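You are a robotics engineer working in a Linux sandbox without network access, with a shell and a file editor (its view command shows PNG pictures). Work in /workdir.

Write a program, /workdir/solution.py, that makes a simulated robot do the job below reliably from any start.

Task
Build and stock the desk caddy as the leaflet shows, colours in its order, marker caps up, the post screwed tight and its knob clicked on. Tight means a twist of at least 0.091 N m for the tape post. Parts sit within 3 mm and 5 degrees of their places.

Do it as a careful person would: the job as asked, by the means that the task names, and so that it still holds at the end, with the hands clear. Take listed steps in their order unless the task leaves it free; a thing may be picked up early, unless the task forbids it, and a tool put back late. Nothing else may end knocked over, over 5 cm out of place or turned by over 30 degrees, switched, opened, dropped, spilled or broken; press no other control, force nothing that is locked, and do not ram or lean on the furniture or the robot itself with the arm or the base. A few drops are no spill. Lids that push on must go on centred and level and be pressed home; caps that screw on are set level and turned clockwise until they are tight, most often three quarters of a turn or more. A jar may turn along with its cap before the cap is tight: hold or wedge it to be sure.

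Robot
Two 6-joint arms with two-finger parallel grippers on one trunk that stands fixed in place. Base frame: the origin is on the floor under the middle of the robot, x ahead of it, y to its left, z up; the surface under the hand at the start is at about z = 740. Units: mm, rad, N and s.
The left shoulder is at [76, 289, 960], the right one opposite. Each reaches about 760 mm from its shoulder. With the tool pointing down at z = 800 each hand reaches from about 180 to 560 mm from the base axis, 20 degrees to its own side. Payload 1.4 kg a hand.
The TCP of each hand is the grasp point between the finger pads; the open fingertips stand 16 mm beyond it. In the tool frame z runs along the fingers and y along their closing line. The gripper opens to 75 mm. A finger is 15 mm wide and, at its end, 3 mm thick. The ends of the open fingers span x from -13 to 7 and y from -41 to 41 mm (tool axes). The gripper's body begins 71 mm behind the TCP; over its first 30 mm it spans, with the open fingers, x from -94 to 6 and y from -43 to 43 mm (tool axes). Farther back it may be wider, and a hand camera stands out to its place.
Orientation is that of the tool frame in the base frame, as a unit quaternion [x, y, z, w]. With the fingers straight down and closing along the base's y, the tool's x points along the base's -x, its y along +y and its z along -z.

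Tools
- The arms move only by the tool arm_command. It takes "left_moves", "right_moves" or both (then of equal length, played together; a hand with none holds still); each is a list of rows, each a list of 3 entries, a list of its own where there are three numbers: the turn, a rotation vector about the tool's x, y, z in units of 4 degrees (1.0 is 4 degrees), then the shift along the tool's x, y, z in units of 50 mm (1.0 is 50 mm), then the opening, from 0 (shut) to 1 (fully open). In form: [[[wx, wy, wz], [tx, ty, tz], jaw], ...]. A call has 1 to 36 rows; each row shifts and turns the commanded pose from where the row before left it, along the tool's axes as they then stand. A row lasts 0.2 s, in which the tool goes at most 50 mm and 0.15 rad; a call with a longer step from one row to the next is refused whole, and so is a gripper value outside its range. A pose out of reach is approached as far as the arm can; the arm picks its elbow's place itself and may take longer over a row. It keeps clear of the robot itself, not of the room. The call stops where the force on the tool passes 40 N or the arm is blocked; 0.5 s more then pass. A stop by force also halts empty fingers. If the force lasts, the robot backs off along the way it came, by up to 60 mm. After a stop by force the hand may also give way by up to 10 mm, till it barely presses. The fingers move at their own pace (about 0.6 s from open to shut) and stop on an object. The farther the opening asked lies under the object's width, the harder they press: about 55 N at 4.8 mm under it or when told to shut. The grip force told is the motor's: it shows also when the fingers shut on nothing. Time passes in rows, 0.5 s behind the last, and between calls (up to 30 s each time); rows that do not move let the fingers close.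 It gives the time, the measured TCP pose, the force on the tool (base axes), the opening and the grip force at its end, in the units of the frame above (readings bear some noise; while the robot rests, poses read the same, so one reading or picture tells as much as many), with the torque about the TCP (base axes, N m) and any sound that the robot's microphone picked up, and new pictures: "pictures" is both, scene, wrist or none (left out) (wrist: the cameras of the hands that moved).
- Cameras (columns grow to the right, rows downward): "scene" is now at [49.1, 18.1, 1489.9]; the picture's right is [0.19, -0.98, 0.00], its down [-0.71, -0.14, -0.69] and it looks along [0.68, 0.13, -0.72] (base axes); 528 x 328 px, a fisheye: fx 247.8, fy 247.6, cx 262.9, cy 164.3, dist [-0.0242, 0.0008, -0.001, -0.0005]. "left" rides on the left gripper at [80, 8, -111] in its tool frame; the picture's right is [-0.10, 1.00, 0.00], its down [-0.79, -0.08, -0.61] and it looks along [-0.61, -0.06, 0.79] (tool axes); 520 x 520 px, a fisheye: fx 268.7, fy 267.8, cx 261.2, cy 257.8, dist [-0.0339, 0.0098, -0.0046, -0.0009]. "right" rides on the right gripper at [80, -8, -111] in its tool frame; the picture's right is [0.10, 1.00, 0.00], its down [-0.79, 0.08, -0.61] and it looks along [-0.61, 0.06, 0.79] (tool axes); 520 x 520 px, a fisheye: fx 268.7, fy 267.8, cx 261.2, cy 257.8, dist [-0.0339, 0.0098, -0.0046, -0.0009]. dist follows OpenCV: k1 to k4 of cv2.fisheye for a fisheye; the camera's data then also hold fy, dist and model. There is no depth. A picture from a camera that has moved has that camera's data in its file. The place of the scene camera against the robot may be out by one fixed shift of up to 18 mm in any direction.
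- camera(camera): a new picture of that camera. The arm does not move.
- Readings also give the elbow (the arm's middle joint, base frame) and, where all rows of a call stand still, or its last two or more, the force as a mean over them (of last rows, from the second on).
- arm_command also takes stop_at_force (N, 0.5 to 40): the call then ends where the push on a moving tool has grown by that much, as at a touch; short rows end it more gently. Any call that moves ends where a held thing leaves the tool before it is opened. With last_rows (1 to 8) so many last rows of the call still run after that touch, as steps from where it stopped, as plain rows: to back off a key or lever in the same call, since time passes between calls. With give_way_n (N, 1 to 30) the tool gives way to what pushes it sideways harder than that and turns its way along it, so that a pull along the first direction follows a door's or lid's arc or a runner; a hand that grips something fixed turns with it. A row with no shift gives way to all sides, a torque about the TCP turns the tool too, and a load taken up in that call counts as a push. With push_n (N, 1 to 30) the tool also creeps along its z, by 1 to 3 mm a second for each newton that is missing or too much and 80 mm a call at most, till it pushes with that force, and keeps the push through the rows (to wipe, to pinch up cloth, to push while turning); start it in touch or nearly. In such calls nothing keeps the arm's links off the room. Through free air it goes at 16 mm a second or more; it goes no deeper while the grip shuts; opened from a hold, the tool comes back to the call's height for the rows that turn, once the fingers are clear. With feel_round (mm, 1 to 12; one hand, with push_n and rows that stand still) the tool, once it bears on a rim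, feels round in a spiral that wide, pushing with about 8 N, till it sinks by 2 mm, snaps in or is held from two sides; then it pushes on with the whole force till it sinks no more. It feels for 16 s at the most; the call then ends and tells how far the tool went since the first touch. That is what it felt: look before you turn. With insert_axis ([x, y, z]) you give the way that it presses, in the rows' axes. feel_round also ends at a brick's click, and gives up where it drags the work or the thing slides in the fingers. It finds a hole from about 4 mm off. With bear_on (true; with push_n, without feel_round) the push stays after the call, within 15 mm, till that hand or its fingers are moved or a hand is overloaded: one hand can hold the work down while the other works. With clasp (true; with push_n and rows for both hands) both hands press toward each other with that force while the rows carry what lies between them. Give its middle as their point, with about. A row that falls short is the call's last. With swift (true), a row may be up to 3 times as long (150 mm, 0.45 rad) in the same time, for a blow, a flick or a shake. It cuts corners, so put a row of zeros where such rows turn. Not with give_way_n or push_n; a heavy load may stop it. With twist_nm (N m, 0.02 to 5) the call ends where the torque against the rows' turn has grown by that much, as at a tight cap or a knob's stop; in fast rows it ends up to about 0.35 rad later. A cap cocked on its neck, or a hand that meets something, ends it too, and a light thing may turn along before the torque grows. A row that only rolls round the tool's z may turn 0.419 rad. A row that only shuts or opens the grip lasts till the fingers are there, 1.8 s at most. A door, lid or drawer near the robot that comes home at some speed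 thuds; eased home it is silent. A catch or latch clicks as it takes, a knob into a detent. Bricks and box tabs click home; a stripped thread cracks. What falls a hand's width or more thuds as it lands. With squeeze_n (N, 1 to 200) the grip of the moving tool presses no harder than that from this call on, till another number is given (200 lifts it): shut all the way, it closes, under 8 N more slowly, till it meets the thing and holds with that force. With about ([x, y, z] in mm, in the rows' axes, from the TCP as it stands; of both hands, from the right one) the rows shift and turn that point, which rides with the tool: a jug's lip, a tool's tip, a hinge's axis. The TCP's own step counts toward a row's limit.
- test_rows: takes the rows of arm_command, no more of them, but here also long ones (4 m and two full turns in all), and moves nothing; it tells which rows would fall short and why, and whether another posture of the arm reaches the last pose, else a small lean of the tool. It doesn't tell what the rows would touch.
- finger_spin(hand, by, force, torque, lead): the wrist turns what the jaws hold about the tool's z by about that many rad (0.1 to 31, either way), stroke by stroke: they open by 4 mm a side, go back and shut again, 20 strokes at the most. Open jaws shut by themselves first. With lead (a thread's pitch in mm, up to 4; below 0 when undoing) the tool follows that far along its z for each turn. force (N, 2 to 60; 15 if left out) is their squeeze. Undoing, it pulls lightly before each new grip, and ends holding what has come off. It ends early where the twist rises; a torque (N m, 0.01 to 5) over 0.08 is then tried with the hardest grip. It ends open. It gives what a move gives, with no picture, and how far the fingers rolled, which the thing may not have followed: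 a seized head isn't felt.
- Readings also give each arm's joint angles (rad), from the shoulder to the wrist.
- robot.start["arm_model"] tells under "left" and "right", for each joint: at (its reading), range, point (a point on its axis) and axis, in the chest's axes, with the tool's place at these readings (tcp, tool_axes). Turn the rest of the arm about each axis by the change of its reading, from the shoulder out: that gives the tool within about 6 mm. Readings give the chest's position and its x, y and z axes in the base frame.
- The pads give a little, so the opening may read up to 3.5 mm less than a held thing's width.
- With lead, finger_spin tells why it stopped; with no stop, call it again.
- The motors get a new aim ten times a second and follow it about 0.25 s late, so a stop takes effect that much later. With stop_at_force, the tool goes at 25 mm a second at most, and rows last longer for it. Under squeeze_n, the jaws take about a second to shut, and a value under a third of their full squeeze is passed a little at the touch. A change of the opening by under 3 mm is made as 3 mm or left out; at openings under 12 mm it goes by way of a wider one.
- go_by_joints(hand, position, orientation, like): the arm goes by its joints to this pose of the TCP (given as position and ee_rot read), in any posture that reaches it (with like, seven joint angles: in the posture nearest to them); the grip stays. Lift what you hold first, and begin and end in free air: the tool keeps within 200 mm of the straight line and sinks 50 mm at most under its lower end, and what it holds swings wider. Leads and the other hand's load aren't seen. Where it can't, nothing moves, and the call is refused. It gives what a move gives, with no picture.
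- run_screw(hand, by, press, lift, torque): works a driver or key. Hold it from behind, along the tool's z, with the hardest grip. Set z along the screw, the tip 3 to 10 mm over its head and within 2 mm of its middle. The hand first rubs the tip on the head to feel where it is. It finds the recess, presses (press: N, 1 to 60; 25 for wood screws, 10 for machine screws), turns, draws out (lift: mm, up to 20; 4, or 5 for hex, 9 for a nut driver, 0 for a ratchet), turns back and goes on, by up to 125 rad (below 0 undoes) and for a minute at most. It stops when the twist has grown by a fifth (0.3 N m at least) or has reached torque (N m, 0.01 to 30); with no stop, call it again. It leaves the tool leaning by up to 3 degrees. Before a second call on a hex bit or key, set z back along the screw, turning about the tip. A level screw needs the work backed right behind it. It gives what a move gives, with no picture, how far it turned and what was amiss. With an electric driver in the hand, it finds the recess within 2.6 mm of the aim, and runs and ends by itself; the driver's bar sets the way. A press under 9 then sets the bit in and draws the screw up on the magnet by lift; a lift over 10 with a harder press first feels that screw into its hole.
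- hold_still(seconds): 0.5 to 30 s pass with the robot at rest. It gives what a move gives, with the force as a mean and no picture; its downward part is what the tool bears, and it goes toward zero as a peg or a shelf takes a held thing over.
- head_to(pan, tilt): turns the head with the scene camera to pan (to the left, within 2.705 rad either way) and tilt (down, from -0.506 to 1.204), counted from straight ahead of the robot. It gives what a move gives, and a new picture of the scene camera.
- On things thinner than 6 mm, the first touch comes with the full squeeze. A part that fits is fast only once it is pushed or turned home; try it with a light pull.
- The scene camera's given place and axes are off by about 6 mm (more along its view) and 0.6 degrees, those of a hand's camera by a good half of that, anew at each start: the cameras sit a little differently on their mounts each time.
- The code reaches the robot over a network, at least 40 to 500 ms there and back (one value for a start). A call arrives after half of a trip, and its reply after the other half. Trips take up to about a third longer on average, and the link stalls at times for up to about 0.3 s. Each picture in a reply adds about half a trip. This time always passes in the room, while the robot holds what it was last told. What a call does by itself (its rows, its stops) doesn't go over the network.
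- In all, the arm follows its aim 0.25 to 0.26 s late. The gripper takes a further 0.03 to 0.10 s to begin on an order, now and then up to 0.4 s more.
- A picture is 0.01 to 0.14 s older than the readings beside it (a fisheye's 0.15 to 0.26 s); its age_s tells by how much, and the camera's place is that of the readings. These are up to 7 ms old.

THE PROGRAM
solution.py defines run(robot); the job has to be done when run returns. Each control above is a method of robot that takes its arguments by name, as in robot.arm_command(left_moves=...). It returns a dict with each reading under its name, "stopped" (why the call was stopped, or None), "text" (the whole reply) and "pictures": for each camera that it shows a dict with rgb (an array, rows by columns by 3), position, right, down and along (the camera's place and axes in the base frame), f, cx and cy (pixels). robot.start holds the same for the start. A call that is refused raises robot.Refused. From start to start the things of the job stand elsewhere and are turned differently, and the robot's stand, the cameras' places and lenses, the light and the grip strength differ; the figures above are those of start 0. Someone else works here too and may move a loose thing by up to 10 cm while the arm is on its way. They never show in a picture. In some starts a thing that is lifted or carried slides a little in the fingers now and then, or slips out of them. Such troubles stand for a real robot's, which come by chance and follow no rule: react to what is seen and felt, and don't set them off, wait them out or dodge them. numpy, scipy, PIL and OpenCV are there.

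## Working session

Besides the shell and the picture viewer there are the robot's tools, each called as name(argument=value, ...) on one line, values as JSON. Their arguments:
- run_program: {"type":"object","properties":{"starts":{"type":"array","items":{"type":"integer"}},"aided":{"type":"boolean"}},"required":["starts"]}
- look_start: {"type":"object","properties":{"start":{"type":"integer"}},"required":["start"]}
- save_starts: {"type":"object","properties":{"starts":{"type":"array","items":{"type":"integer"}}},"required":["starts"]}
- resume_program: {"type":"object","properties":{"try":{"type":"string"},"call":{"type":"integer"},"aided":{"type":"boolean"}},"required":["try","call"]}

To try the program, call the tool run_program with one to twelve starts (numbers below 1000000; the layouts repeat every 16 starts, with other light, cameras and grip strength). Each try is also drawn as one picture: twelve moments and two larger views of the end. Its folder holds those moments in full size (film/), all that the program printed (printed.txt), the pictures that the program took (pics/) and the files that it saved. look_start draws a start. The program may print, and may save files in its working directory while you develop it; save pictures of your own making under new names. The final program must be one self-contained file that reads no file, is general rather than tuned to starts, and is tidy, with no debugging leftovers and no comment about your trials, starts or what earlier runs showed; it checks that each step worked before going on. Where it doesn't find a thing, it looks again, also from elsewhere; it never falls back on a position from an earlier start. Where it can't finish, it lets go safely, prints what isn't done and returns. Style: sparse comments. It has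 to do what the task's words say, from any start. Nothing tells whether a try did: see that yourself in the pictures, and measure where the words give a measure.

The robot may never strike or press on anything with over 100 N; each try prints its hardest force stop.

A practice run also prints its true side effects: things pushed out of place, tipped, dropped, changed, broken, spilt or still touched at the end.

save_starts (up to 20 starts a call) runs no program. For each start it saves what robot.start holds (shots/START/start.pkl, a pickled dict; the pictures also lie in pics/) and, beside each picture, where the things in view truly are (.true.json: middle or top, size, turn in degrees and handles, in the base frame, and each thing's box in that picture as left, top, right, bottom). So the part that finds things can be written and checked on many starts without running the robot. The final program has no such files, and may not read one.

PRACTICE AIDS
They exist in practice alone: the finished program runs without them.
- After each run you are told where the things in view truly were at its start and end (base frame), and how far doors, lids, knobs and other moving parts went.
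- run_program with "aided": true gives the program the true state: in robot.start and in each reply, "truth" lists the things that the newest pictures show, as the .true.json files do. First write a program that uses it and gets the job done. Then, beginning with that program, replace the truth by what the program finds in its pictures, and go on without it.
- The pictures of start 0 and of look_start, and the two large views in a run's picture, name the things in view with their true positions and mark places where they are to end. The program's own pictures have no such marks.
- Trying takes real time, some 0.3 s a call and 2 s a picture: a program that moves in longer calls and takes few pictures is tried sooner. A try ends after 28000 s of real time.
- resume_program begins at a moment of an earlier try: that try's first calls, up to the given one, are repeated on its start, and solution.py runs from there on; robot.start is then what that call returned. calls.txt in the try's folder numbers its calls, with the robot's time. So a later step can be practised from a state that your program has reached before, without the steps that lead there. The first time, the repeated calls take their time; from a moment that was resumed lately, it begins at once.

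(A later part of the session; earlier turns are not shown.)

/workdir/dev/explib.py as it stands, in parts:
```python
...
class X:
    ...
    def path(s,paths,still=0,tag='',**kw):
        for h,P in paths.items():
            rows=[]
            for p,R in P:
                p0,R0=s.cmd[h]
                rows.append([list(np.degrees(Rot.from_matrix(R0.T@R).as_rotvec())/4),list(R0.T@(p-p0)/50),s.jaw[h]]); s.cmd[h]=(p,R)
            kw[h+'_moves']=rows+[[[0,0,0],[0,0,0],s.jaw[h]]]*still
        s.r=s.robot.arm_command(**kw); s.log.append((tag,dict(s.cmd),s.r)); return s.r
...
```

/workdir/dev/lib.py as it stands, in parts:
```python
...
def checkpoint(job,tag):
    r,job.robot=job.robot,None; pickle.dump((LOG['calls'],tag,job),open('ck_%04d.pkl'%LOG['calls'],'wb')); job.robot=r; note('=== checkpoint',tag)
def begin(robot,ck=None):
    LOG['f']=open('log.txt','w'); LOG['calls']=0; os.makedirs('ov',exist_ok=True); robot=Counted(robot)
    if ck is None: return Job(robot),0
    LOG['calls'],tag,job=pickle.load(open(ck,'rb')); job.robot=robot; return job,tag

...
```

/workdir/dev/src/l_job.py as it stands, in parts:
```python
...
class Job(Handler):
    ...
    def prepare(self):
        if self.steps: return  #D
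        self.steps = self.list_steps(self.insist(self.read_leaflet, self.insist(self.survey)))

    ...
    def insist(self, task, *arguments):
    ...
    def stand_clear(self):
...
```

```bash
cd /workdir && cat dev/lib.py; cat dev/ent.py; ls runs/043_start*/ | head -30
```

```text
import sys,glob,pickle,time,os
sys.path.insert(0,'/workdir/dev')
for _f in sorted(glob.glob('/workdir/dev/src/*.py')): exec(compile(open(_f).read(),_f,'exec'))
from PIL import Image
np.set_printoptions(precision=2,suppress=True,linewidth=200)
def save(im,path): Image.fromarray(np.clip(np.asarray(im),0,255).astype(np.uint8)).save(path)
def tile(ims,n):
    ims=list(ims); h=max(i.shape[0] for i in ims); w=max(i.shape[1] for i in ims)
    ims=[np.pad(i,((0,h-i.shape[0]),(0,w-i.shape[1]),(0,0))) for i in ims]
    while len(ims)%n: ims.append(ims[0]*0)
    return np.vstack([np.hstack(ims[i:i+n]) for i in range(0,len(ims),n)])
def survey_log(s): return pickle.load(open(glob.glob(f'/workdir/runs/01[01]_start{s}')[0]+'/log.pkl','rb'))
def draw(world,pic,bodies=None,k=2,gam=0.7,box=None,col=(255,0,0)):
    im=cv2.resize((255*(pic.rgb/255.)**gam).astype(np.uint8),None,fx=k,fy=k,interpolation=cv2.INTER_CUBIC)
    if bodies is None:
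        bodies=world.present()+[f for a in world.arms if a.camera is pic.camera for f in a.fingers]
    for o in (world.outlines(pic,bodies) if bodies else []):
        for u in (o.uv+.5)*k-.5: cv2.circle(im,(int(round(u[0])),int(round(u[1]))),1 if k>3 else 0,col,-1)
    if box is not None: im=im[max(0,int(box[1]*k)):int(box[3]*k),max(0,int(box[0]*k)):int(box[2]*k)]
    return np.ascontiguousarray(np.rot90(im,2)) if pic.rgb.shape[0]==520 else im
def yaw_of(T): return np.arctan2(T[1,0],T[0,0])
def truth_of(r):
    T={}
    for t in r.get('truth',[]): T.setdefault(t['name'],[]).append(t)
    return T
def tpose(ts,z=740):
    c=np.mean([t['centre'] for t in ts],0); return flat(c[0],c[1],z,ts[0]['yaw']*DEG)
# ---- dev harness
LOG={'f':None,'n':0,'calls':0}
def note(*a):
    if LOG['f']: print('[%d]'%LOG['calls'],*[fmt(x) for x in a],file=LOG['f'],flush=True)
def fmt(x):
    if isinstance(x,Match): return '<e%.2f c%.2f s%.2f n%d%s>'%(x.edges,x.colour,x.share,x.count,'' if x.fits else ' NO')
    if isinstance(x,(float,np.floating)): return '%.2f'%x
    if isinstance(x,np.ndarray): return '('+' '.join('%.1f'%v for v in x.ravel())+')'
    return x
WATCH=set()
def record(job,tool,r):
    with open('stiff.pkl','ab') as f:
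        for a in job.arms: pickle.dump((LOG['calls'],tool,a.side,joints_for(a.side,a.command)[0],joints_for(a.side,read_pose(r,a.name))[0],r[a.name+'_force'],r[a.name+'_wrist_torque'],r.get(a.name+'_mean force'),r['stopped']),f)
def odd(tool,r):
    new=[k for k in r if not k.startswith(('left','right','chest','head')) and k not in('stopped','text','clock','pictures','truth')]
    if new: note('ODD',{k:r[k] for k in new})
    for t in r.get('truth',[]):
        if t['name'] in WATCH: note('TRUTH',t)
    if r['stopped']: note('STOPPED',r['stopped'])
def snap(job,pic):
    if LOG['f']:
        ok,png=cv2.imencode('.png',pic.rgb)
        d=dict(f=pic.focus[0],fy=pic.focus[1],cx=pic.middle[0],cy=pic.middle[1],dist=pic.distortion)
        pickle.dump((job.world,pic.camera,d,png),open('ov/%04d.pkl'%LOG['calls'],'wb'))
def unsnap(run,call,start='*'):
    w,cam,d,png=pickle.load(open(glob.glob(f'/workdir/runs/{run:03d}_start{start}/ov/{call:04d}.pkl')[0],'rb'))
    d['rgb']=cv2.imdecode(png,1); return w,Picture(d,cam)
def show(job,pic):
    if LOG['f']:
        cv2.imwrite('ov/%04d.jpg'%LOG['calls'],draw(job.world,pic,k=2)[...,::-1],[cv2.IMWRITE_JPEG_QUALITY,92])
class Counted:
    def __init__(s,robot): s.r=robot; s.start=robot.start; s.Refused=robot.Refused; s.last=robot.start
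    def __getattr__(s,n):
        def f(**k):
            LOG['calls']+=1; s.last=getattr(s.r,n)(**k); return s.last
        return f
def checkpoint(job,tag):
    r,job.robot=job.robot,None; pickle.dump((LOG['calls'],tag,job),open('ck_%04d.pkl'%LOG['calls'],'wb')); job.robot=r; note('=== checkpoint',tag)
def begin(robot,ck=None):
    LOG['f']=open('log.txt','w'); LOG['calls']=0; os.makedirs('ov',exist_ok=True); robot=Counted(robot)
    if ck is None: return Job(robot),0
    LOG['calls'],tag,job=pickle.load(open(ck,'rb')); job.robot=robot; return job,tag

ROLL_COLOURS,MEMO_COLOURS,MARKER_COLOURS=(PALETTES[k] for k in('roll','memo','marker'))

# ---- practice-only faults
import traceback
class Faulty(Job):
    drops={}; moves={}; twists={}
    def now(s): return min(i for i in range(99) if i not in s.placed)
    def follow(s,arm,qs,free=True,newtons=0.0):
        if arm.held and traceback.extract_stack()[-2].name=='travel' and s.now() in s.drops:
            k=max(2,int(len(qs)*s.drops.pop(s.now()))); super().follow(arm,qs[:k]); note('TROUBLE (injected drop)',arm.held,arm.held.centre())
            arm.jaw=min(75,arm.width+25); s.play(arm,arm.rows([arm.command]*3),squeeze_n=200); arm.jaw=0; s.play(arm,arm.rows([arm.command]*5),squeeze_n=20); qs=qs[k:]
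        return super().follow(arm,qs,free,newtons)
    def shove(s,t):
        rng=np.random.default_rng(s.now()); O=Obstacles(s.arms[0],t.family(),other_arm=False)
        for _ in range(300):
            d=rng.uniform(25,90)*rot(Z,rng.uniform(0,7))@X; T=shifted(turned(t.local,rng.normal()*0.2*Z,t.centre()),d)
            if O.tree.query(apply(T,t.shape.skin))[0].min()>12 and 230<T[0,3]<620: t.local=T; note('TROUBLE (injected move)',t,d); return
    def fetch(s,things,site,afresh):
        m=s.moves.pop(s.now(),None)
        if m: s.shove(s.base if m=='base' else things[0].root())
        arm,site=super().fetch(things,site,afresh)
        k=s.twists.pop(s.now(),None)
        if k: arm.held.local=turned(arm.held.local,k*DEG*Y,PAD); note('TROUBLE (injected pivot)',k)
        return arm,site
def start_number(): return int(os.getcwd().split('start')[-1])
def faulty(job,drops={},moves={},twists={}):
    job.__class__=Faulty; job.twists=dict(twists); job.drops=dict(drops); job.moves=dict(moves); return job
import sys,re,glob,collections,numpy as np
E=collections.defaultdict(list); D=collections.defaultdict(list)
for f in sorted(sum((glob.glob(f'/workdir/runs/{int(r):03d}_*/log.txt') for r in sys.argv[1:]),[])):
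    kind=''; prev=None
    for l in open(f):
        m=re.match(r'\[(\d+)\] plan (.*) (left|right)',l)
        if m: kind=m[2].split()[-1] if 'wall' not in m[2] else m[2]; stop='None' not in l
        m=re.search(r'entry ([\d.]+)',l)
        if m:
            k=(kind,m[1] if kind!='roll' else '')
            if prev==k: E[k][-1]+=1
            else: E[k].append(1)
            prev=k
        else: prev=None
        m=re.search(r'  (down|level|seen|released) \(([-\d. ]+)\)',l)
        if m and not stop: D[kind,m[1]].append(np.array(m[2].split(),float))
for k,v in E.items(): print(k,dict(sorted(collections.Counter(v).items())))
for k,v in sorted(D.items()):
    v=np.array(v); print(k,len(v),'z %.1f+-%.1f (%.1f..%.1f) xy max %.1f'%(v[:,2].mean(),v[:,2].std(),v[:,2].min(),v[:,2].max(),np.hypot(v[:,0],v[:,1]).max()))
runs/043_start125/:
calls.txt
ck_0047.pkl
ck_0076.pkl
ck_0149.pkl
ck_0175.pkl
ck_0201.pkl
ck_0226.pkl
ck_0252.pkl
ck_0279.pkl
ck_0565.pkl
ck_0588.pkl
ck_0613.pkl
ck_0637.pkl
ck_0662.pkl
ck_0690.pkl
ck_0717.pkl
ck_0742.pkl
ck_0770.pkl
ck_0795.pkl
ck_0820.pkl
film
film.png
learn.pkl
log.txt
ov
pics
printed.txt
solution.py
stiff.pkl
```

```bash
cd /workdir && cat > solution.py <<'EOT'
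import sys; sys.path.insert(0,'/workdir/dev')
from lib import *
def run(robot):
    job,first=begin(robot)
    job.prepare(); checkpoint(job,0)
    for i in range(2):
        job.insist(job.take_step,i); checkpoint(job,i+1)
    job.stand_clear()
EOT
for r in 42 43; do for d in runs/0${r}_*; do echo -n "$(basename $d): "; awk '/checkpoint 2/{exit} /TROUBLE/{print}' $d/log.txt | cut -c1-70 | tr '\n' ';'; echo; done; done
```

```text
042_start115: 
042_start117: 
042_start118: 
042_start119: [59] TROUBLE the long wall is not down in its groove;[92] TROUBLE the long wall has slipped out of the hand;
042_start120: 
042_start121: 
042_start122: 
042_start123: 
042_start124: 
042_start126: 
042_start131: [58] TROUBLE the long wall is not down in its groove;[105] TROUBLE the long wall is not down in its groove;[124] TROUBLE the long wall is not down in its groove;
042_start135: 
043_start125: [108] TROUBLE the long wall does not go in;[132] TROUBLE the long wall is not where it was;
043_start127: [66] TROUBLE the long wall does not go in;
043_start128: [53] TROUBLE the long wall is not down in its groove;[100] TROUBLE the long wall is not down in its groove;
043_start129: [58] TROUBLE the long wall does not sit right;
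043_start130: 
043_start132: 
043_start139: 
043_start147: [56] TROUBLE the long wall is not down in its groove;[103] TROUBLE the long wall is not down in its groove;[125] TROUBLE the long wall is not down in its groove;
043_start151: [66] TROUBLE the long wall is not down in its groove;
043_start155: 
043_start163: [65] TROUBLE the long wall is not down in its groove;[89] TROUBLE the long wall is not down in its groove;[160] TROUBLE the long wall is not down in its groove;
043_start179: [59] TROUBLE the long wall is not down in its groove;[85] TROUBLE the long wall is not down in its groove;
```

run_program(starts=[201,202,209])

```text
start 201: the program ran to its end; ended at 223 s after 87 calls; force stops 0; side effects: none; picture: runs/045_start201/film.png
truly, at the start (base frame, mm): caddy base middle [493.0, 114.0, 753.0], turned -85.0 degrees; long caddy wall middle [310.0, 95.0, 772.0], turned -108.0 degrees; long caddy wall middle [350.0, 82.0, 772.0], turned -108.0 degrees; caddy cross wall middle [554.0, 414.0, 777.0], turned 15.0 degrees; caddy cross wall middle [564.0, 378.0, 777.0], turned 15.0 degrees; caddy cross wall middle [573.0, 341.0, 777.0], turned 15.0 degrees; caddy cross wall middle [583.0, 304.0, 777.0], turned 15.0 degrees; marker plate middle [351.0, 409.0, 748.0], turned -107.0 degrees; red felt marker middle [496.0, -246.0, 805.0], turned -101.0 degrees; blue felt marker middle [513.0, -156.0, 805.0], turned -101.0 degrees; green felt marker middle [505.0, -201.0, 805.0], turned -101.0 degrees; yellow memo block middle [280.0, 234.0, 779.0], turned 56.0 degrees; pink memo block middle [406.0, 296.0, 779.0], turned -2.0 degrees; purple tape roll middle [264.0, -151.0, 747.0], turned 111.0 degrees; orange tape roll middle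 [298.0, -239.0, 747.0], turned -26.0 degrees; black tape roll middle [333.0, -105.0, 747.0], turned 96.0 degrees
truly, at the end (base frame, mm): caddy base middle [494.0, 113.0, 753.0], turned -85.0 degrees; long caddy wall middle [466.0, 147.0, 775.0], turned -85.0 degrees; long caddy wall middle [515.0, 152.0, 775.0], turned -85.0 degrees; caddy cross wall middle [554.0, 414.0, 777.0], turned 15.0 degrees; caddy cross wall middle [564.0, 378.0, 777.0], turned 15.0 degrees; caddy cross wall middle [573.0, 341.0, 777.0], turned 15.0 degrees; caddy cross wall middle [583.0, 304.0, 777.0], turned 15.0 degrees; marker plate middle [351.0, 409.0, 748.0], turned -107.0 degrees; red felt marker middle [496.0, -246.0, 805.0], turned -101.0 degrees; blue felt marker middle [513.0, -156.0, 805.0], turned -101.0 degrees; green felt marker middle [505.0, -201.0, 805.0], turned -101.0 degrees; yellow memo block middle [280.0, 234.0, 779.0], turned 56.0 degrees; pink memo block middle [406.0, 296.0, 779.0], turned -2.0 degrees; purple tape roll middle [264.0, -151.0, 747.0], turned 111.0 degrees; orange tape roll middle [298.0, -239.0, 747.0], turned -26.0 degrees; black tape roll middle [333.0, -105.0, 747.0], turned 96.0 degrees

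start 202: the program ran to its end; ended at 301 s after 109 calls; force stops 0; side effects: none; picture: runs/045_start202/film.png
truly, at the start (base frame, mm): caddy base middle [437.0, 44.0, 753.0], turned 84.0 degrees; long caddy wall middle [268.0, 89.0, 772.0], turned -97.0 degrees; long caddy wall middle [310.0, 83.0, 772.0], turned -97.0 degrees; caddy cross wall middle [461.0, 385.0, 777.0], turned 4.0 degrees; caddy cross wall middle [464.0, 347.0, 777.0], turned 4.0 degrees; caddy cross wall middle [466.0, 309.0, 777.0], turned 4.0 degrees; caddy cross wall middle [469.0, 271.0, 777.0], turned 4.0 degrees; marker plate middle [254.0, 288.0, 748.0], turned 47.0 degrees; red felt marker middle [426.0, -323.0, 805.0], turned -90.0 degrees; blue felt marker middle [425.0, -231.0, 805.0], turned -90.0 degrees; green felt marker middle [425.0, -277.0, 805.0], turned -90.0 degrees; yellow memo block middle [191.0, 102.0, 779.0], turned 175.0 degrees; pink memo block middle [295.0, 414.0, 779.0], turned -31.0 degrees; purple tape roll middle [341.0, -228.0, 747.0], turned 69.0 degrees; orange tape roll middle [328.0, -92.0, 747.0], turned 122.0 degrees; black tape roll middle [509.0, -352.0, 747.0], turned 114.0 degrees
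truly, at the end (base frame, mm): caddy base middle [437.0, 46.0, 753.0], turned 84.0 degrees; long caddy wall middle [408.0, 12.0, 775.0], turned 84.0 degrees; long caddy wall middle [458.0, 6.0, 775.0], turned 84.0 degrees; caddy cross wall middle [461.0, 385.0, 777.0], turned 4.0 degrees; caddy cross wall middle [464.0, 347.0, 777.0], turned 4.0 degrees; caddy cross wall middle [466.0, 309.0, 777.0], turned 4.0 degrees; caddy cross wall middle [469.0, 271.0, 777.0], turned 4.0 degrees; marker plate middle [254.0, 288.0, 748.0], turned 47.0 degrees; red felt marker middle [426.0, -323.0, 805.0], turned -90.0 degrees; blue felt marker middle [425.0, -231.0, 805.0], turned -90.0 degrees; green felt marker middle [425.0, -277.0, 805.0], turned -90.0 degrees; yellow memo block middle [191.0, 102.0, 779.0], turned 175.0 degrees; pink memo block middle [295.0, 414.0, 779.0], turned -31.0 degrees; purple tape roll middle [341.0, -228.0, 747.0], turned 69.0 degrees; orange tape roll middle [328.0, -92.0, 747.0], turned 122.0 degrees; black tape roll middle [509.0, -352.0, 747.0], turned 114.0 degrees

start 209: the program ran to its end; ended at 243 s after 88 calls; force stops 0; side effects: none; picture: runs/045_start209/film.png
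truly, at the start (base frame, mm): caddy base middle [481.0, 1.0, 753.0], turned -80.0 degrees; long caddy wall middle [297.0, -19.0, 772.0], turned -94.0 degrees; long caddy wall middle [339.0, -22.0, 772.0], turned -94.0 degrees; caddy cross wall middle [566.0, 338.0, 777.0], turned -3.0 degrees; caddy cross wall middle [564.0, 300.0, 777.0], turned -3.0 degrees; caddy cross wall middle [562.0, 262.0, 777.0], turned -3.0 degrees; caddy cross wall middle [560.0, 224.0, 777.0], turned -3.0 degrees; marker plate middle [412.0, 301.0, 748.0], turned -134.0 degrees; red felt marker middle [580.0, -332.0, 805.0], turned -83.0 degrees; blue felt marker middle [569.0, -241.0, 805.0], turned -83.0 degrees; green felt marker middle [574.0, -287.0, 805.0], turned -83.0 degrees; yellow memo block middle [359.0, 166.0, 779.0], turned 26.0 degrees; pink memo block middle [533.0, 424.0, 779.0], turned -16.0 degrees; purple tape roll middle [317.0, -311.0, 747.0], turned 131.0 degrees; orange tape roll middle [372.0, -419.0, 747.0], turned 98.0 degrees; black tape roll middle [411.0, -351.0, 747.0], turned -91.0 degrees
truly, at the end (base frame, mm): caddy base middle [481.0, 0.0, 753.0], turned -80.0 degrees; long caddy wall middle [450.0, 33.0, 775.0], turned -80.0 degrees; long caddy wall middle [500.0, 41.0, 775.0], turned -80.0 degrees; caddy cross wall middle [566.0, 338.0, 777.0], turned -3.0 degrees; caddy cross wall middle [564.0, 300.0, 777.0], turned -3.0 degrees; caddy cross wall middle [562.0, 262.0, 777.0], turned -3.0 degrees; caddy cross wall middle [560.0, 224.0, 777.0], turned -3.0 degrees; marker plate middle [412.0, 301.0, 748.0], turned -134.0 degrees; red felt marker middle [580.0, -332.0, 805.0], turned -83.0 degrees; blue felt marker middle [569.0, -241.0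, 805.0], turned -83.0 degrees; green felt marker middle [574.0, -287.0, 805.0], turned -83.0 degrees; yellow memo block middle [359.0, 166.0, 779.0], turned 26.0 degrees; pink memo block middle [533.0, 424.0, 779.0], turned -16.0 degrees; purple tape roll middle [317.0, -311.0, 747.0], turned 131.0 degrees; orange tape roll middle [372.0, -419.0, 747.0], turned 98.0 degrees; black tape roll middle [411.0, -351.0, 747.0], turned -91.0 degrees
```

```bash
cd /workdir && for s in 202 209; do echo == $s; cut -c1-170 runs/045_start$s/log.txt | grep -v settle; done; for f in runs/043_start147 runs/043_start163 runs/043_start179 runs/043_start128 runs/042_start131; do echo == $f; awk '/checkpoint 2/{exit} /plan|touch|entry|level|TROUBLE|ready|second/{print}' $f/log.txt | cut -c1-150; done
```

```text
== 202
[5] find leaflet (57.7)
[5] find base (52.3)
[5] find long rack (23.1)
[5] find cross rack (30.4)
[5] find marker rack (29.7)
[5] find plate (50.6)
[33] find memo (51.2 40.2)
[33] find knob (59.4)
[33] find post (34.3)
[33] find roll (61.9 56.5 55.2 37.5)
[33] slots 0.20 22.26
[33] slots 0.60 13.10
[33] leaflet {'roll': (['purple', 'orange', 'black', 'white'], np.float64(0.5159908748666449)), 'memo': (['yellow', 'pink'], np.float64(2.4130452587207163)), 'marker': ([
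[33] === checkpoint 0
[34] plan long wall left 0.93 lean 20.00 (5.4 0.0 50.4) None 
[37]   sight long wall <e0.87 c0.85 s0.84 n229>
[39]   sight long wall <e0.93 c0.75 s0.74 n200>
[41]   at grasp (0.6 -0.1 1.7 0.1 0.3 0.1)
[42]   width 4.10 grip 51.90
[44]   held <e0.85 c0.69 s0.56 n151> width 4.10 (-0.5 0.0 -0.4 -0.0 0.5 0.0)
[48]   sight base <e0.98 c0.61 s0.47 n293>
[48]   approach <e0.90 c0.68 s0.55 n150> (-0.1 1.9 11.7 0.5 -0.4 0.1) grip (-0.6 -0.1 0.1 0.0 0.4 0.1)
[50]   sight base <e0.96 c0.79 s0.47 n294>
[50]   approach <e0.89 c0.74 s0.55 n150> (0.7 3.8 -3.0 0.8 -0.3 -0.3) grip (-0.5 -0.1 0.0 0.1 0.4 0.1)
[51]   ready (0.6 3.1 -3.4 0.5 -0.2 0.0)
[52]   touch -2.93 (-2.3 0.4 3.3)
[54]   entry 6.00 (-0.8 -0.1 -0.2) (2.6 -0.3 2.4)
[55]   level (-0.0 -0.9 2.4 -0.3 0.6 -0.0) force (0.4 0.7 -0.7)
[55] TROUBLE the long wall is not down in its groove
[62]   second look <e0.79 c0.74 s0.79 n327> (-1.4 0.0 1.7 0.0 -0.5 -0.0)
[67]   sight base <e0.98 c0.81 s0.48 n295>
[67]   approach <e0.87 c0.70 s0.55 n150> (-1.1 3.9 10.6 0.6 -0.2 -0.1) grip (-0.4 -0.1 -0.2 0.0 0.1 0.1)
[69]   sight base <e0.96 c0.71 s0.47 n290>
[69]   approach <e0.88 c0.74 s0.55 n149> (0.4 2.8 -0.7 0.5 -0.2 0.0) grip (-0.5 -0.1 -0.1 -0.0 -0.0 0.1)
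[70]   ready (-0.1 0.9 0.0 0.1 -0.0 -0.1)
[71]   touch -3.18 (1.0 0.0 4.1)
[73]   entry 6.00 (0.6 0.2 -0.0) (4.1 -1.0 2.1)
[74]   level (-0.3 -1.2 1.7 -0.3 0.8 0.2) force (4.4 -0.1 -0.6)
[75]   seen (-0.1 -0.5 -0.9 -0.2 0.3 0.0) force (4.9 -0.3 -1.0)
[79]   sight long wall <e0.91 c0.92 s0.83 n227>
[79]   released (0.4 -0.5 -0.3 0.0 0.1 0.0)
[79] === checkpoint 1
[80] plan long wall left 0.76 lean 30.00 (6.5 0.0 49.9) None 
[83]   sight long wall <e0.93 c0.89 s0.74 n200>
[85]   sight long wall <e0.92 c0.74 s0.68 n186>
[86]   at grasp (-0.8 -0.5 0.2 -0.0 -0.1 -0.0)
[87]   width 4.10 grip 51.80
[89]   held <e0.88 c0.75 s0.51 n140> width 4.10 (0.6 0.1 -0.1 0.1 -0.0 0.0)
[93]   sight base <e0.99 c0.78 s0.22 n134>
[93]   approach <e0.87 c0.93 s0.54 n146> (0.2 3.4 10.9 0.7 -0.1 -0.2) grip (0.6 0.0 -0.3 0.0 -0.0 -0.0)
[95]   sight base <e0.96 c0.80 s0.26 n163>
[95]   approach <e0.92 c0.93 s0.52 n141> (0.3 -0.1 -0.4 -0.1 -0.1 0.0) grip (0.6 0.0 -0.5 0.2 -0.0 0.1)
[96]   ready (0.3 0.9 -0.3 0.2 -0.1 0.0)
[97]   touch 0.24 (-5.7 2.5 5.5)
[99]   entry 6.00 (-0.1 -0.5 -0.9) (3.4 0.3 3.5)
[100]   level (0.1 -0.3 0.5 -0.1 0.6 0.1) force (1.8 0.3 0.0)
[101]   seen (0.5 -0.4 -0.5 -0.4 0.1 0.2) force (2.8 0.7 -0.3)
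[105]   sight long wall <e0.91 c0.92 s0.73 n199>
[105]   released (0.5 -0.0 -0.6 -0.6 -0.1 0.2)
[105] === checkpoint 2
== 209
[5] find leaflet (52.7)
[5] find base (38.3)
[5] find long rack (20.3)
[5] find cross rack (24.9)
[5] find marker rack (24.1)
[5] find plate (40.3)
[33] find memo (41.1 40.8)
[33] find knob (45.6)
[33] find post (32.4)
[33] find roll (52.6 52.1 46.3 36.6)
[33] slots -0.05 16.84
[33] slots 0.88 13.07
[33] leaflet {'roll': (['purple', 'orange', 'black', 'white'], np.float64(0.8446343501408893)), 'memo': (['yellow', 'pink'], np.float64(1.2539298554261527)), 'marker': ([
[33] === checkpoint 0
[34] plan long wall left 1.57 lean 20.00 (-8.4 0.0 50.4) None 
[37]   sight long wall <e0.80 c0.46 s0.79 n248>
[39]   sight long wall <e0.88 c0.46 s0.79 n245>
[40]   at grasp (0.5 -0.8 0.6 0.2 0.2 0.0)
[41]   width 4.20 grip 58.60
[43]   held <e0.79 c0.50 s0.53 n165> width 3.90 (-0.3 0.0 -0.4 -0.1 -0.3 -0.1)
[46]   sight base <e0.82 c0.63 s0.72 n483>
[46]   approach <e0.78 c0.17 s0.53 n167> (1.2 0.5 19.3 0.2 -0.4 -0.2) grip (-0.3 -0.0 -0.2 -0.0 -0.3 -0.1)
[48]   sight base <e0.81 c0.56 s0.69 n458>
[48]   approach <e0.77 c0.18 s0.53 n164> (0.4 -0.7 -0.4 -0.0 0.2 -0.2) grip (-0.2 -0.0 -0.3 0.0 -0.3 -0.1)
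[49]   ready (0.0 0.0 -1.2 -0.1 -0.0 -0.1)
[50]   touch -1.96 (2.1 -0.8 4.0)
[52]   entry 6.00 (1.2 1.4 0.3) (-9.7 4.7 0.5)
[53]   level (-0.4 1.2 -0.1 0.0 0.2 0.2) force (5.8 -2.7 3.3)
[54]   seen (1.8 0.7 0.4 -0.0 -1.5 0.1) force (6.5 -3.0 4.2)
[58]   sight long wall <e0.92 c0.23 s0.81 n254>
[58]   released (0.2 0.5 -1.0 -0.2 -0.0 -0.1)
[58] === checkpoint 1
[59] plan long wall left 1.75 lean 10.00 (1.8 0.0 50.7) None 
[62]   sight long wall <e0.93 c0.51 s0.85 n229>
[64]   sight long wall <e0.88 c0.46 s0.84 n226>
[66]   at grasp (0.7 -0.8 1.0 0.2 0.2 0.0)
[67]   width 4.20 grip 59.40
[69]   held <e0.78 c0.45 s0.52 n140> width 3.90 (-1.0 0.0 -0.7 -0.3 -0.7 -0.1)
[72]   sight base <e0.89 c0.29 s0.54 n334>
[72]   approach <e0.79 c0.39 s0.50 n135> (-0.5 0.0 16.5 0.1 -0.1 0.0) grip (-1.0 0.0 -0.9 -0.5 -0.6 -0.0)
[74]   sight base <e0.91 c0.27 s0.37 n231>
[74]   approach <e0.83 c0.41 s0.53 n145> (0.0 -0.5 0.1 -0.0 0.0 0.0) grip (-1.0 0.0 -0.8 -0.5 -0.6 -0.0)
[75]   ready (-0.4 0.8 0.1 0.0 -0.0 0.0)
[76]   touch 0.69 (1.0 -1.3 3.0)
[78]   entry 6.00 (0.5 0.7 -0.5) (-2.2 2.5 1.0)
[79]   level (-0.2 1.1 -1.0 -0.1 0.1 0.2) force (7.4 -5.0 1.0)
[80]   seen (2.2 0.0 -2.9 -0.2 -1.9 0.1) force (7.5 -4.5 0.9)
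[84]   sight long wall <e0.74 c0.29 s0.85 n233>
[84]   released (0.9 0.0 0.9 0.4 -1.0 0.0)
[84] === checkpoint 2
== runs/043_start147
[34] plan long wall right 0.86 lean 50.00 (20.4 0.0 48.3) None 
[50]   ready (0.1 -0.4 -4.6 -0.4 -0.4 -0.3)
[51]   touch -5.05 (3.0 1.3 2.5)
[53]   entry 6.00 (-5.0 -2.0 3.9) (-2.8 -1.3 1.6)
[54]   entry 6.00 (-3.9 -1.7 3.7) (-2.5 -2.7 2.5)
[55]   entry 6.00 (-3.2 -1.6 2.3) (-8.0 -5.1 1.9)
[56]   level (-4.8 1.2 2.9 -0.0 0.9 0.2) force (5.2 3.2 4.1)
[56] TROUBLE the long wall is not down in its groove
[63]   second look <e0.78 c0.71 s0.87 n385> (3.7 0.0 2.5 -0.0 1.1 -0.0)
[71]   ready (0.1 0.1 -2.0 -0.2 -0.1 -0.2)
[72]   touch -3.30 (-4.6 -2.9 2.2)
[74]   entry 6.00 (-0.1 -0.6 0.3) (-2.4 -1.5 1.2)
[75]   level (-4.0 1.3 1.4 0.1 0.7 0.2) force (6.6 3.8 2.5)
[81] plan long wall left 1.80 lean 0.00 (3.0 0.0 50.8) None 
[99]   ready (1.1 -2.6 -0.5 -0.7 -0.2 -0.1)
[100]   touch -2.31 (5.8 -2.5 4.7)
[102]   entry 6.00 (-0.7 0.2 0.6) (-2.9 1.9 1.5)
[103]   level (-2.0 -0.2 3.2 -0.0 1.0 0.0) force (-7.4 2.4 1.7)
[103] TROUBLE the long wall is not down in its groove
[110]   second look <e0.89 c0.42 s0.87 n369> (0.1 -0.0 3.0 -0.0 -2.2 -0.0)
[118]   ready (-0.3 -0.2 0.1 -0.2 0.0 -0.0)
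[119]   touch 0.52 (4.5 -2.7 5.6)
[121]   entry 6.00 (-0.0 2.9 5.8) (-7.6 3.6 2.5)
[122]   entry 6.00 (-0.3 2.3 4.0) (-6.6 4.3 1.8)
[123]   entry 6.00 (0.4 3.5 3.2) (-1.4 0.2 2.3)
[124]   entry 6.00 (1.9 6.1 2.8) (-7.3 3.7 0.2)
[125]   level (1.1 2.0 7.2 0.5 1.2 -0.4) force (-3.2 -2.0 4.5)
[125] TROUBLE the long wall is not down in its groove
[132]   second look <e0.85 c0.40 s0.86 n368> (0.8 -0.0 0.0 -0.0 -2.5 0.0)
[132] plan long wall left 2.36 lean 5.94 (3.8 0.0 51.3) (374.0 67.1 744.3) 
[140]   ready (-0.4 -0.5 0.4 -0.0 -0.0 -0.1)
[141]   entry 11.30 (1.0 0.3 0.8) (-0.7 0.5 1.7)
[146] plan long wall left 1.65 lean 20.00 (0.6 0.0 50.4) None 
[161]   ready (-0.0 0.4 -0.9 0.1 0.1 -0.2)
[162]   touch 0.63 (3.6 -0.5 4.2)
[164]   entry 6.00 (-0.1 0.6 -0.6) (-7.1 2.9 0.4)
[165]   level (-0.4 0.2 -0.5 0.2 0.4 0.1) force (-6.7 1.1 0.9)
== runs/043_start163
[34] plan long wall right 0.83 lean 50.00 (20.4 0.0 48.3) None 
[49]   ready (0.4 -1.1 -6.2 -0.3 -0.5 0.2)
[50]   touch -4.38 (0.9 -0.8 3.3)
[52]   entry 6.00 (-5.6 -1.6 6.7) (-8.1 -5.0 0.8)
[53]   entry 6.00 (-4.0 -2.4 5.4) (-7.6 -4.1 1.7)
[54]   entry 6.00 (-2.6 -1.8 5.2) (-5.0 -2.9 1.2)
[55]   entry 6.00 (-3.2 -1.2 5.5) (-8.6 -4.2 2.4)
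[56]   entry 6.00 (-4.4 -0.2 6.1) (-8.9 -4.8 1.4)
[57]   entry 6.00 (-2.6 -0.7 4.9) (-7.9 -2.9 0.9)
[58]   entry 6.00 (-2.8 0.6 5.7) (-2.8 -2.2 2.2)
[59]   entry 6.00 (-2.0 0.6 3.9) (-5.9 -2.2 1.0)
[60]   entry 6.00 (-1.4 0.6 4.7) (-11.1 -4.9 1.6)
[61]   entry 6.00 (-3.6 1.4 4.4) (-6.7 -2.9 1.7)
[62]   entry 6.00 (-0.8 0.1 3.3) (-3.9 -2.0 2.0)
[63]   entry 6.00 (-3.7 0.9 4.1) (-3.9 -2.1 1.5)
[64]   entry 6.00 (-2.6 2.2 2.5) (-8.3 -3.1 1.1)
[65]   level (-5.2 2.1 5.3 0.3 1.0 0.0) force (-2.9 -1.2 3.2)
[65] TROUBLE the long wall is not down in its groove
[72]   second look <e0.86 c0.24 s0.89 n394> (5.3 0.1 5.0 -0.0 -0.3 -0.0)
[80]   ready (1.4 0.3 -1.6 -0.2 -0.3 -0.1)
[81]   touch -5.47 (-1.1 -1.9 2.4)
[83]   entry 6.00 (-3.8 -2.6 4.6) (-7.1 -5.6 1.1)
[84]   entry 6.00 (-2.9 -2.3 5.1) (-2.8 -1.2 2.8)
[85]   entry 6.00 (-3.3 -2.3 3.3) (-1.3 -0.9 2.0)
[86]   entry 6.00 (-2.1 -1.8 3.9) (-2.2 -2.7 2.1)
[87]   entry 6.00 (-3.7 -0.2 4.1) (-8.0 -4.5 1.0)
[88]   entry 6.00 (-1.8 -0.9 2.8) (-8.1 -4.3 0.5)
[89]   level (-5.5 0.9 3.7 0.2 1.3 0.3) force (1.6 1.5 3.0)
[89] TROUBLE the long wall is not down in its groove
[96]   second look <e0.85 c0.28 s0.89 n391> (5.3 0.0 3.4 -0.0 1.3 -0.0)
[96] plan long wall right 1.02 lean 52.98 (20.2 -0.2 55.3) (375.6 44.0 744.9) 
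[104]   ready (-0.2 0.1 -1.5 -0.0 0.1 0.2)
[105]   entry 11.30 (-0.3 0.0 2.0) (-1.8 -0.8 1.2)
[110] plan long wall right 0.38 lean 50.00 (-0.6 0.0 48.3) None 
[125]   ready (2.8 -1.0 -3.5 0.1 -0.4 -0.2)
[126]   touch -2.84 (-0.4 -0.2 1.2)
[128]   entry 6.00 (-7.2 3.9 6.7) (-0.7 0.4 0.9)
[129]   entry 6.00 (-1.7 0.6 -0.4) (4.9 3.4 1.9)
[130]   level (-1.4 -1.8 1.1 -0.6 -0.4 0.0) force (2.7 4.0 1.5)
[136] plan long wall left 1.78 lean 0.00 (3.0 0.0 50.8) None 
[155]   ready (-0.4 -0.2 1.7 0.1 0.2 -0.1)
[156]   touch 0.18 (4.0 -2.5 6.6)
[158]   entry 6.00 (-0.6 1.6 5.1) (-11.0 7.1 3.4)
[159]   entry 6.00 (-1.4 1.7 2.9) (-1.0 1.0 3.4)
[160]   level (-0.8 0.5 2.8 0.2 0.4 0.1) force (-8.2 3.0 2.2)
[160] TROUBLE the long wall is not down in its groove
[167]   second look <e0.87 c0.16 s0.88 n376> (-1.5 -0.0 3.8 -0.0 -0.3 0.0)
[175]   ready (0.8 0.1 -2.8 -0.2 -0.1 -0.0)
[176]   touch -0.37 (6.1 -3.4 5.9)
[178]   entry 6.00 (-0.3 -0.1 -1.3) (-7.8 3.9 0.5)
[179]   level (-0.9 0.6 0.2 0.4 1.0 -0.0) force (6.1 -4.3 3.5)
== runs/043_start179
[34] plan long wall right 0.90 lean 50.00 (20.4 0.0 48.3) None 
[50]   ready (1.0 -0.2 -3.2 0.0 -0.2 -0.0)
[51]   touch -6.29 (3.5 0.9 1.3)
[53]   entry 6.00 (-6.4 0.6 11.2) (-3.3 -2.8 2.6)
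[54]   entry 6.00 (-7.4 2.9 10.9) (-7.2 -3.5 1.5)
[55]   entry 6.00 (-6.9 1.5 9.1) (1.1 -0.1 2.0)
[56]   entry 6.00 (-7.9 2.8 10.0) (-5.5 -3.3 1.2)
[57]   entry 6.00 (-6.3 1.5 9.5) (-3.3 -1.7 2.2)
[58]   entry 6.00 (-0.8 -1.7 3.0) (1.0 0.9 1.3)
[59]   level (-5.1 0.5 4.0 -0.1 1.2 0.3) force (5.7 3.8 4.1)
[59] TROUBLE the long wall is not down in its groove
[66]   second look <e0.78 c0.51 s0.85 n377> (4.5 0.0 3.5 -0.0 1.5 -0.0)
[74]   ready (1.4 -1.0 -2.1 -0.2 -0.2 -0.4)
[75]   touch -4.72 (-6.2 -5.1 1.5)
[77]   entry 6.00 (-4.2 -2.2 6.0) (-10.2 -6.0 1.2)
[78]   entry 6.00 (-6.2 -2.1 5.9) (-9.2 -5.0 1.3)
[79]   entry 6.00 (-4.7 -3.2 3.9) (-7.3 -4.4 1.3)
[80]   entry 6.00 (-5.3 -1.4 4.6) (-6.2 -3.3 2.6)
[81]   entry 6.00 (-4.1 -1.1 3.2) (-7.3 -4.8 1.7)
[82]   entry 6.00 (-3.3 -0.6 3.4) (-9.3 -5.7 1.3)
[83]   entry 6.00 (-3.8 0.6 3.9) (-3.9 -1.9 1.9)
[84]   entry 6.00 (-2.3 0.5 2.1) (-5.7 -3.2 2.0)
[85]   level (-5.0 1.1 3.6 0.5 0.7 0.2) force (5.9 3.6 2.9)
[85] TROUBLE the long wall is not down in its groove
[92]   second look <e0.77 c0.66 s0.87 n382> (4.7 0.1 2.4 -0.0 1.0 -0.1)
[92] plan long wall right 0.40 lean 51.20 (19.4 -0.1 46.6) (380.1 59.5 744.6) 
[100]   ready (-0.6 -2.2 -0.1 -0.4 0.2 -0.0)
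[101]   entry 11.30 (-0.6 0.1 2.1) (-4.0 -2.7 2.0)
[106] plan long wall left -0.04 lean 40.00 (25.5 0.0 49.2) None 
[123]   ready (-1.7 -0.2 2.1 0.0 0.2 0.1)
[124]   touch -2.06 (6.8 -1.4 4.7)
[126]   entry 6.00 (0.5 -0.5 -0.3) (-8.6 2.5 0.7)
[127]   level (-1.5 0.1 0.3 0.0 0.2 0.1) force (-10.2 1.6 1.2)
[133] plan long wall left 1.75 lean 10.00 (1.8 0.0 50.7) None 
[148]   ready (0.6 -1.3 -2.3 -0.4 -0.3 0.1)
[149]   touch -2.36 (5.8 -2.3 5.2)
[151]   entry 6.00 (-0.8 -0.0 -0.8) (-5.4 2.7 1.0)
[152]   level (-1.1 -0.9 -0.1 0.1 0.7 -0.1) force (-3.7 1.6 1.6)
== runs/043_start128
[34] plan long wall left 1.75 lean 0.00 (-6.0 0.0 50.8) None 
[49]   ready (-0.4 -0.6 -3.3 -0.1 0.1 0.1)
[50]   touch -4.00 (3.6 -4.2 4.1)
[52]   entry 6.00 (0.4 -0.2 0.4) (-4.2 4.6 0.1)
[53]   level (-0.8 -0.1 2.1 0.5 0.9 -0.1) force (5.7 -7.6 2.4)
[53] TROUBLE the long wall is not down in its groove
[60]   second look <e0.89 c0.69 s0.86 n367> (0.3 -0.0 4.6 -0.1 -1.4 0.0)
[68]   ready (1.5 0.8 -1.4 -0.0 -0.2 -0.0)
[69]   touch -2.26 (6.0 -5.0 3.9)
[71]   entry 6.00 (1.1 -0.9 6.3) (0.4 -1.2 3.4)
[72]   entry 6.00 (0.5 -0.4 4.7) (3.2 -3.5 3.8)
[73]   entry 6.00 (0.1 -0.9 1.9) (2.4 -1.6 3.3)
[74]   level (1.1 -0.8 1.2 0.1 0.0 0.3) force (8.9 -10.7 1.0)
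[80] plan long wall left 1.80 lean 0.00 (3.0 0.0 50.8) None 
[96]   ready (1.0 1.1 2.9 0.1 -0.2 0.1)
[97]   touch -1.94 (4.0 -4.0 4.1)
[99]   entry 6.00 (0.4 -0.3 -0.2) (-2.1 2.1 2.0)
[100]   level (-0.1 0.3 2.6 0.6 0.8 -0.1) force (4.7 -6.6 2.0)
[100] TROUBLE the long wall is not down in its groove
[107]   second look <e0.85 c0.61 s0.85 n363> (1.0 -0.0 2.4 -0.1 -1.5 0.0)
[115]   ready (-1.5 -0.7 -1.7 -0.3 0.1 0.1)
[116]   touch 0.14 (2.4 -2.5 5.1)
[118]   entry 6.00 (0.9 2.1 5.1) (-2.3 3.0 4.1)
[119]   entry 6.00 (0.1 0.1 -0.6) (-1.6 2.4 1.4)
[120]   level (0.0 0.5 0.2 0.1 0.1 -0.2) force (6.6 -10.5 0.3)
== runs/042_start131
[34] plan long wall right 0.87 lean 50.00 (20.4 0.0 48.3) None 
[50]   ready (1.5 -1.8 -2.6 -0.2 -0.4 -0.1)
[51]   touch -6.22 (-5.3 -3.1 2.0)
[53]   entry 6.00 (-4.8 -2.6 5.2) (-13.3 -7.2 2.3)
[54]   entry 6.00 (-4.1 -1.9 5.5) (0.6 0.5 1.6)
[55]   entry 6.00 (-2.6 -2.2 3.5) (-3.1 -3.2 0.9)
[56]   entry 6.00 (-4.8 -1.5 3.5) (-6.5 -4.0 1.3)
[57]   entry 6.00 (-2.5 -0.5 2.1) (0.0 -0.3 2.7)
[58]   level (-5.0 1.4 4.4 0.2 0.9 0.2) force (6.6 2.5 4.8)
[58] TROUBLE the long wall is not down in its groove
[65]   second look <e0.82 c0.52 s0.87 n383> (4.9 0.0 4.1 -0.0 1.2 -0.0)
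[73]   ready (0.3 1.6 -0.3 0.3 -0.2 -0.3)
[74]   touch -2.44 (4.5 2.2 1.2)
[76]   entry 6.00 (-2.5 -0.2 -0.3) (-7.1 -4.6 0.5)
[77]   level (-3.7 1.4 0.9 0.4 0.3 -0.1) force (4.2 2.8 2.8)
[83] plan long wall left 1.80 lean 0.00 (3.0 0.0 50.8) None 
[100]   ready (0.2 -0.7 -0.7 -0.1 0.1 0.1)
[101]   touch -1.65 (4.3 -2.2 4.9)
[103]   entry 6.00 (0.5 2.7 5.1) (-1.8 0.6 3.1)
[104]   entry 6.00 (0.2 5.3 2.6) (-3.7 1.2 0.9)
[105]   level (1.6 1.3 7.1 0.7 1.2 -0.2) force (-7.2 2.5 2.6)
[105] TROUBLE the long wall is not down in its groove
[112]   second look <e0.87 c0.25 s0.88 n373> (1.4 -0.0 8.8 0.0 -2.5 0.0)
[120]   ready (1.9 -0.1 -0.6 -0.0 -0.3 -0.0)
[121]   touch -2.90 (5.8 -3.3 4.7)
[123]   entry 6.00 (-2.2 -0.6 -0.2) (-7.0 3.9 1.3)
[124]   level (-1.7 -0.2 3.5 0.3 1.5 -0.3) force (-0.6 -1.8 2.6)
[124] TROUBLE the long wall is not down in its groove
[131]   second look <e0.88 c0.44 s0.87 n371> (-0.4 -0.0 3.8 -0.1 -2.7 -0.0)
[131] plan long wall left 2.50 lean 6.27 (3.7 0.0 56.8) (385.4 55.4 744.2) 
[139]   ready (1.8 1.5 -1.5 0.2 -0.4 0.1)
[140]   entry 11.30 (0.4 0.5 1.7) (-1.0 0.8 0.7)
[145] plan long wall left 1.65 lean 20.00 (0.6 0.0 50.4) None 
[161]   ready (0.6 -0.3 -1.8 -0.0 -0.0 -0.1)
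[162]   touch -1.25 (0.7 1.2 4.7)
[164]   entry 6.00 (-0.5 0.8 -0.4) (0.3 -0.2 1.5)
[165]   level (-1.0 0.7 1.0 0.1 1.1 -0.0) force (-5.0 0.3 1.3)
```

```bash
cd /workdir && cat dev/src/d_picture.py | sed -n 1,135p; ls runs/*/ck_00[345]*.pkl | wc -l; nproc
```

```text
# ---------------------------------------------------------------- pictures

# Each colour from its palest to its deepest tint, as log(red / green) and log(blue / green), and its log brightness.
COLOURS = {
    "table": ((0.12, -0.10), (0.30, -0.32), (4.2, 5.1)), "wood": ((0.04, -0.22), (0.22, -0.44), (5.1, 5.6)),
    "grey": ((-0.05, 0.04), (0.02, -0.04), (4.4, 5.5)), "cream": ((0.0, 0.0), (0.06, -0.12), (4.5, 5.6)),
    "white": ((-0.03, 0.02), (0.04, -0.07), (5.15, 5.6)), "black": ((0.0, 0.0), (0.12, -0.12), (2.0, 4.2)),
    "teal": ((-0.16, -0.04), (-0.55, -0.12), (3.8, 5.6)), "blue": ((-0.18, 0.14), (-0.6, 0.5), (3.8, 5.5)),
    "green": ((-0.18, -0.38), (-0.45, -0.9), (3.8, 5.5)), "red": ((0.55, -0.1), (1.25, -0.1), (4.0, 5.5)),
    "purple": ((0.1, 0.14), (0.33, 0.5), (4.0, 5.6)), "orange": ((0.17, -0.38), (0.7, -1.15), (4.3, 5.6)),
    "yellow": ((0.02, -0.5), (0.25, -1.5), (4.2, 5.6)), "pink": ((0.2, 0.12), (0.6, 0.03), (4.3, 5.6)),
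}


@cache
def colour_chances(colour):
    """How likely each entry of a table of all pixel values is to show a colour, or one of several."""
    if isinstance(colour, tuple):
        return np.max([colour_chances(c) for c in colour], 0)
    levels = np.log(((np.arange(40) + 0.5) / 2.5) ** 2 + 8)
    r, g, b = (a.ravel() for a in np.meshgrid(levels, levels, levels, indexing="ij"))
    tint, light = np.c_[r - g, b - g], np.max([r, g, b], 0)

    def chance(pale, deep, lights):
        way = np.subtract(deep, pale)
        nearest = pale + np.clip((tint - pale) @ way / (way @ way), 0, 1)[:, None] * way
        off = norm(tint - nearest) / (0.04 + 0.07 * norm(nearest))
        return np.exp(-0.5 * (off ** 2 + ((light - np.clip(light, *lights)) / 0.16) ** 2))
    own = chance(*COLOURS[colour])
    return (own / (own + 0.05 + chance(*COLOURS["table"]))).astype(np.float32)


class Picture:
    """One fisheye picture; its camera is a body whose pose is being estimated."""

    def __init__(self, data, camera):
        self.camera, self.rgb = camera, np.asarray(data["rgb"])
        self.focus = np.array([data["f"], data.get("fy", data["f"])])
        self.middle = np.array([data["cx"], data["cy"]])
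        self.distortion = np.array(data.get("dist", np.zeros(4)), float)
        self.smooth = cv2.GaussianBlur(self.rgb.astype(np.float32), (0, 0), 0.6)
        self.size, self.robot = np.array(self.rgb.shape[1::-1]), []
        self.aim()

    def aim(self, pose=None):
        self.pose = self.camera.pose() if pose is None else pose
        self.eye = self.pose[:3, 3]

    def stretch(self, angle):
        t = np.minimum(angle * angle, 1.7)
        k = self.distortion
        return 1 + t * (k[0] + t * (k[1] + t * (k[2] + t * k[3])))

    def project(self, P):
        Q = (P - self.eye) @ self.pose[:3, :3]
        r = np.maximum(np.hypot(Q[..., 0], Q[..., 1]), 1e-9)
        angle = np.arctan2(r, Q[..., 2])
        return Q[..., :2] * (angle * self.stretch(angle) / r)[..., None] * self.focus + self.middle

    def rays(self, uv):
        m = (uv - self.middle) / self.focus
        angle = norm(m)
        for _ in range(6):
            angle = norm(m) / self.stretch(angle)
        return np.concatenate([unit(m) * np.sin(angle)[..., None], np.cos(angle)[..., None]], -1) @ self.pose[:3, :3].T

    def flow(self, P):
        """Pixels of points, and how they shift with a small motion of the points about the origin."""
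        uv = self.project(P)
        G = np.stack([self.project(P + 0.01 * e) - uv for e in (X, Y, Z)], -1) / 0.01
        return uv, np.concatenate([G, np.cross(P[:, None], G)], -1)

    def covers(self, uv):
        return np.all((uv > 4) & (uv < self.size - 5), -1) & (norm(uv - self.middle) < 262)

    def index(self, uv):
        u, v = np.moveaxis(np.clip(uv + 0.5, 0, self.size - 1).astype(np.int32), -1, 0)
        return v, u

    @cached_property
    def ridges(self):
        """For eight directions, how well each pixel looks like an edge across that direction."""
        image = cv2.GaussianBlur(np.log(self.smooth + 20), (0, 0), 0.9)
        gx, gy = cv2.Sobel(image, -1, 1, 0, scale=1 / 8), cv2.Sobel(image, -1, 0, 1, scale=1 / 8)
        xx, xy, yy = (cv2.transform(a * b, np.ones((1, 3))) for a, b in ((gx, gx), (gx, gy), (gy, gy)))
        strength = [np.minimum(np.sqrt(np.abs(c * c * xx + 2 * c * s * xy + s * s * yy)) / 0.14, 1)
                    for c, s, _ in spokes(16)[:8].astype(np.float32)]
        return np.array([cv2.GaussianBlur(strength[i] - strength[i - 4], (0, 0), 0.9) for i in range(8)])

    @cached_property
    def palette(self):
        """Each pixel's place in the table of all pixel values."""
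        r, g, b = np.moveaxis(np.minimum(np.sqrt(self.smooth) * 2.5, 39).astype(np.int32), -1, 0)
        return (r * 40 + g) * 40 + b

    @cached_property
    def darkness(self):
        """How much darker each pixel is than its surroundings, from 0 to 1."""
        light = self.smooth.max(-1)
        return np.clip(np.log((cv2.medianBlur(light.astype(np.uint8), 51) + 8.0) / (light + 8)) / 0.4 - 0.35, 0, 0.75)

    def chances(self, colour, pixels=np.s_[:]):
        chances = colour_chances(colour)[self.palette[pixels]]
        return np.maximum(chances, self.darkness[pixels]) if "black" in colour else chances

    def likeness(self, colour, uv):
        return self.chances(colour, self.index(uv))

    def colour_at(self, uv):
        return self.smooth[self.index(uv)]

    def ridge_at(self, uv, normals):
        sector = np.round(np.arctan2(normals[..., 1], normals[..., 0]) * 8 / np.pi).astype(int) % 8
        return self.ridges[(sector,) + self.index(uv)]

    def edges_near(self, uv, normals, reach):
        """For each point the offset of the best edge along its normal, less the bloom of its bright side, and a weight."""
        steps = np.arange(-np.ceil(reach.max()) - 1, np.ceil(reach.max()) + 1.01, 0.5)
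        across = 0
        for aside in (-1, 0, 1):
            at = (uv[:, None] + steps[:, None] * normals[:, None] + aside * (normals[:, None, ::-1] * (1, -1))).astype(np.float32)
            across = across + cv2.remap(self.smooth, at[..., 0], at[..., 1], cv2.INTER_LINEAR, borderMode=cv2.BORDER_REPLICATE) / 3
        slope = norm(across[:, 2:] - across[:, :-2])
        contrast = slope[:, 1:-1] / (across[:, 2:-2].mean(-1) + 25)
        peak = (slope[:, 1:-1] >= slope[:, :-2]) & (slope[:, 1:-1] > slope[:, 2:]) & (np.abs(steps[2:-2]) <= reach[:, None])
        merit = peak * np.minimum(contrast, 0.25) * np.exp(-0.5 * (steps[2:-2] / (0.6 * reach[:, None])) ** 2)
        i, j = np.arange(len(uv)), merit.argmax(1)
        a, b, c = slope[i, j], slope[i, j + 1], slope[i, j + 2]
        weight = np.clip((contrast[i, j] - 0.03) / 0.1, 0, 1) * peak[i, j]
        before, after = (across[i, np.clip(j + 2 + k, 0, len(steps) - 1)].mean(-1) for k in (-3, 3))
        bloom = 0.8 * (before - after) / (before + after + 20)
        return (steps[j + 2] + 0.25 * (a - c) / np.minimum(a - 2 * b + c, -1e-6) - bloom) * (weight > 0), weight
134
2
```

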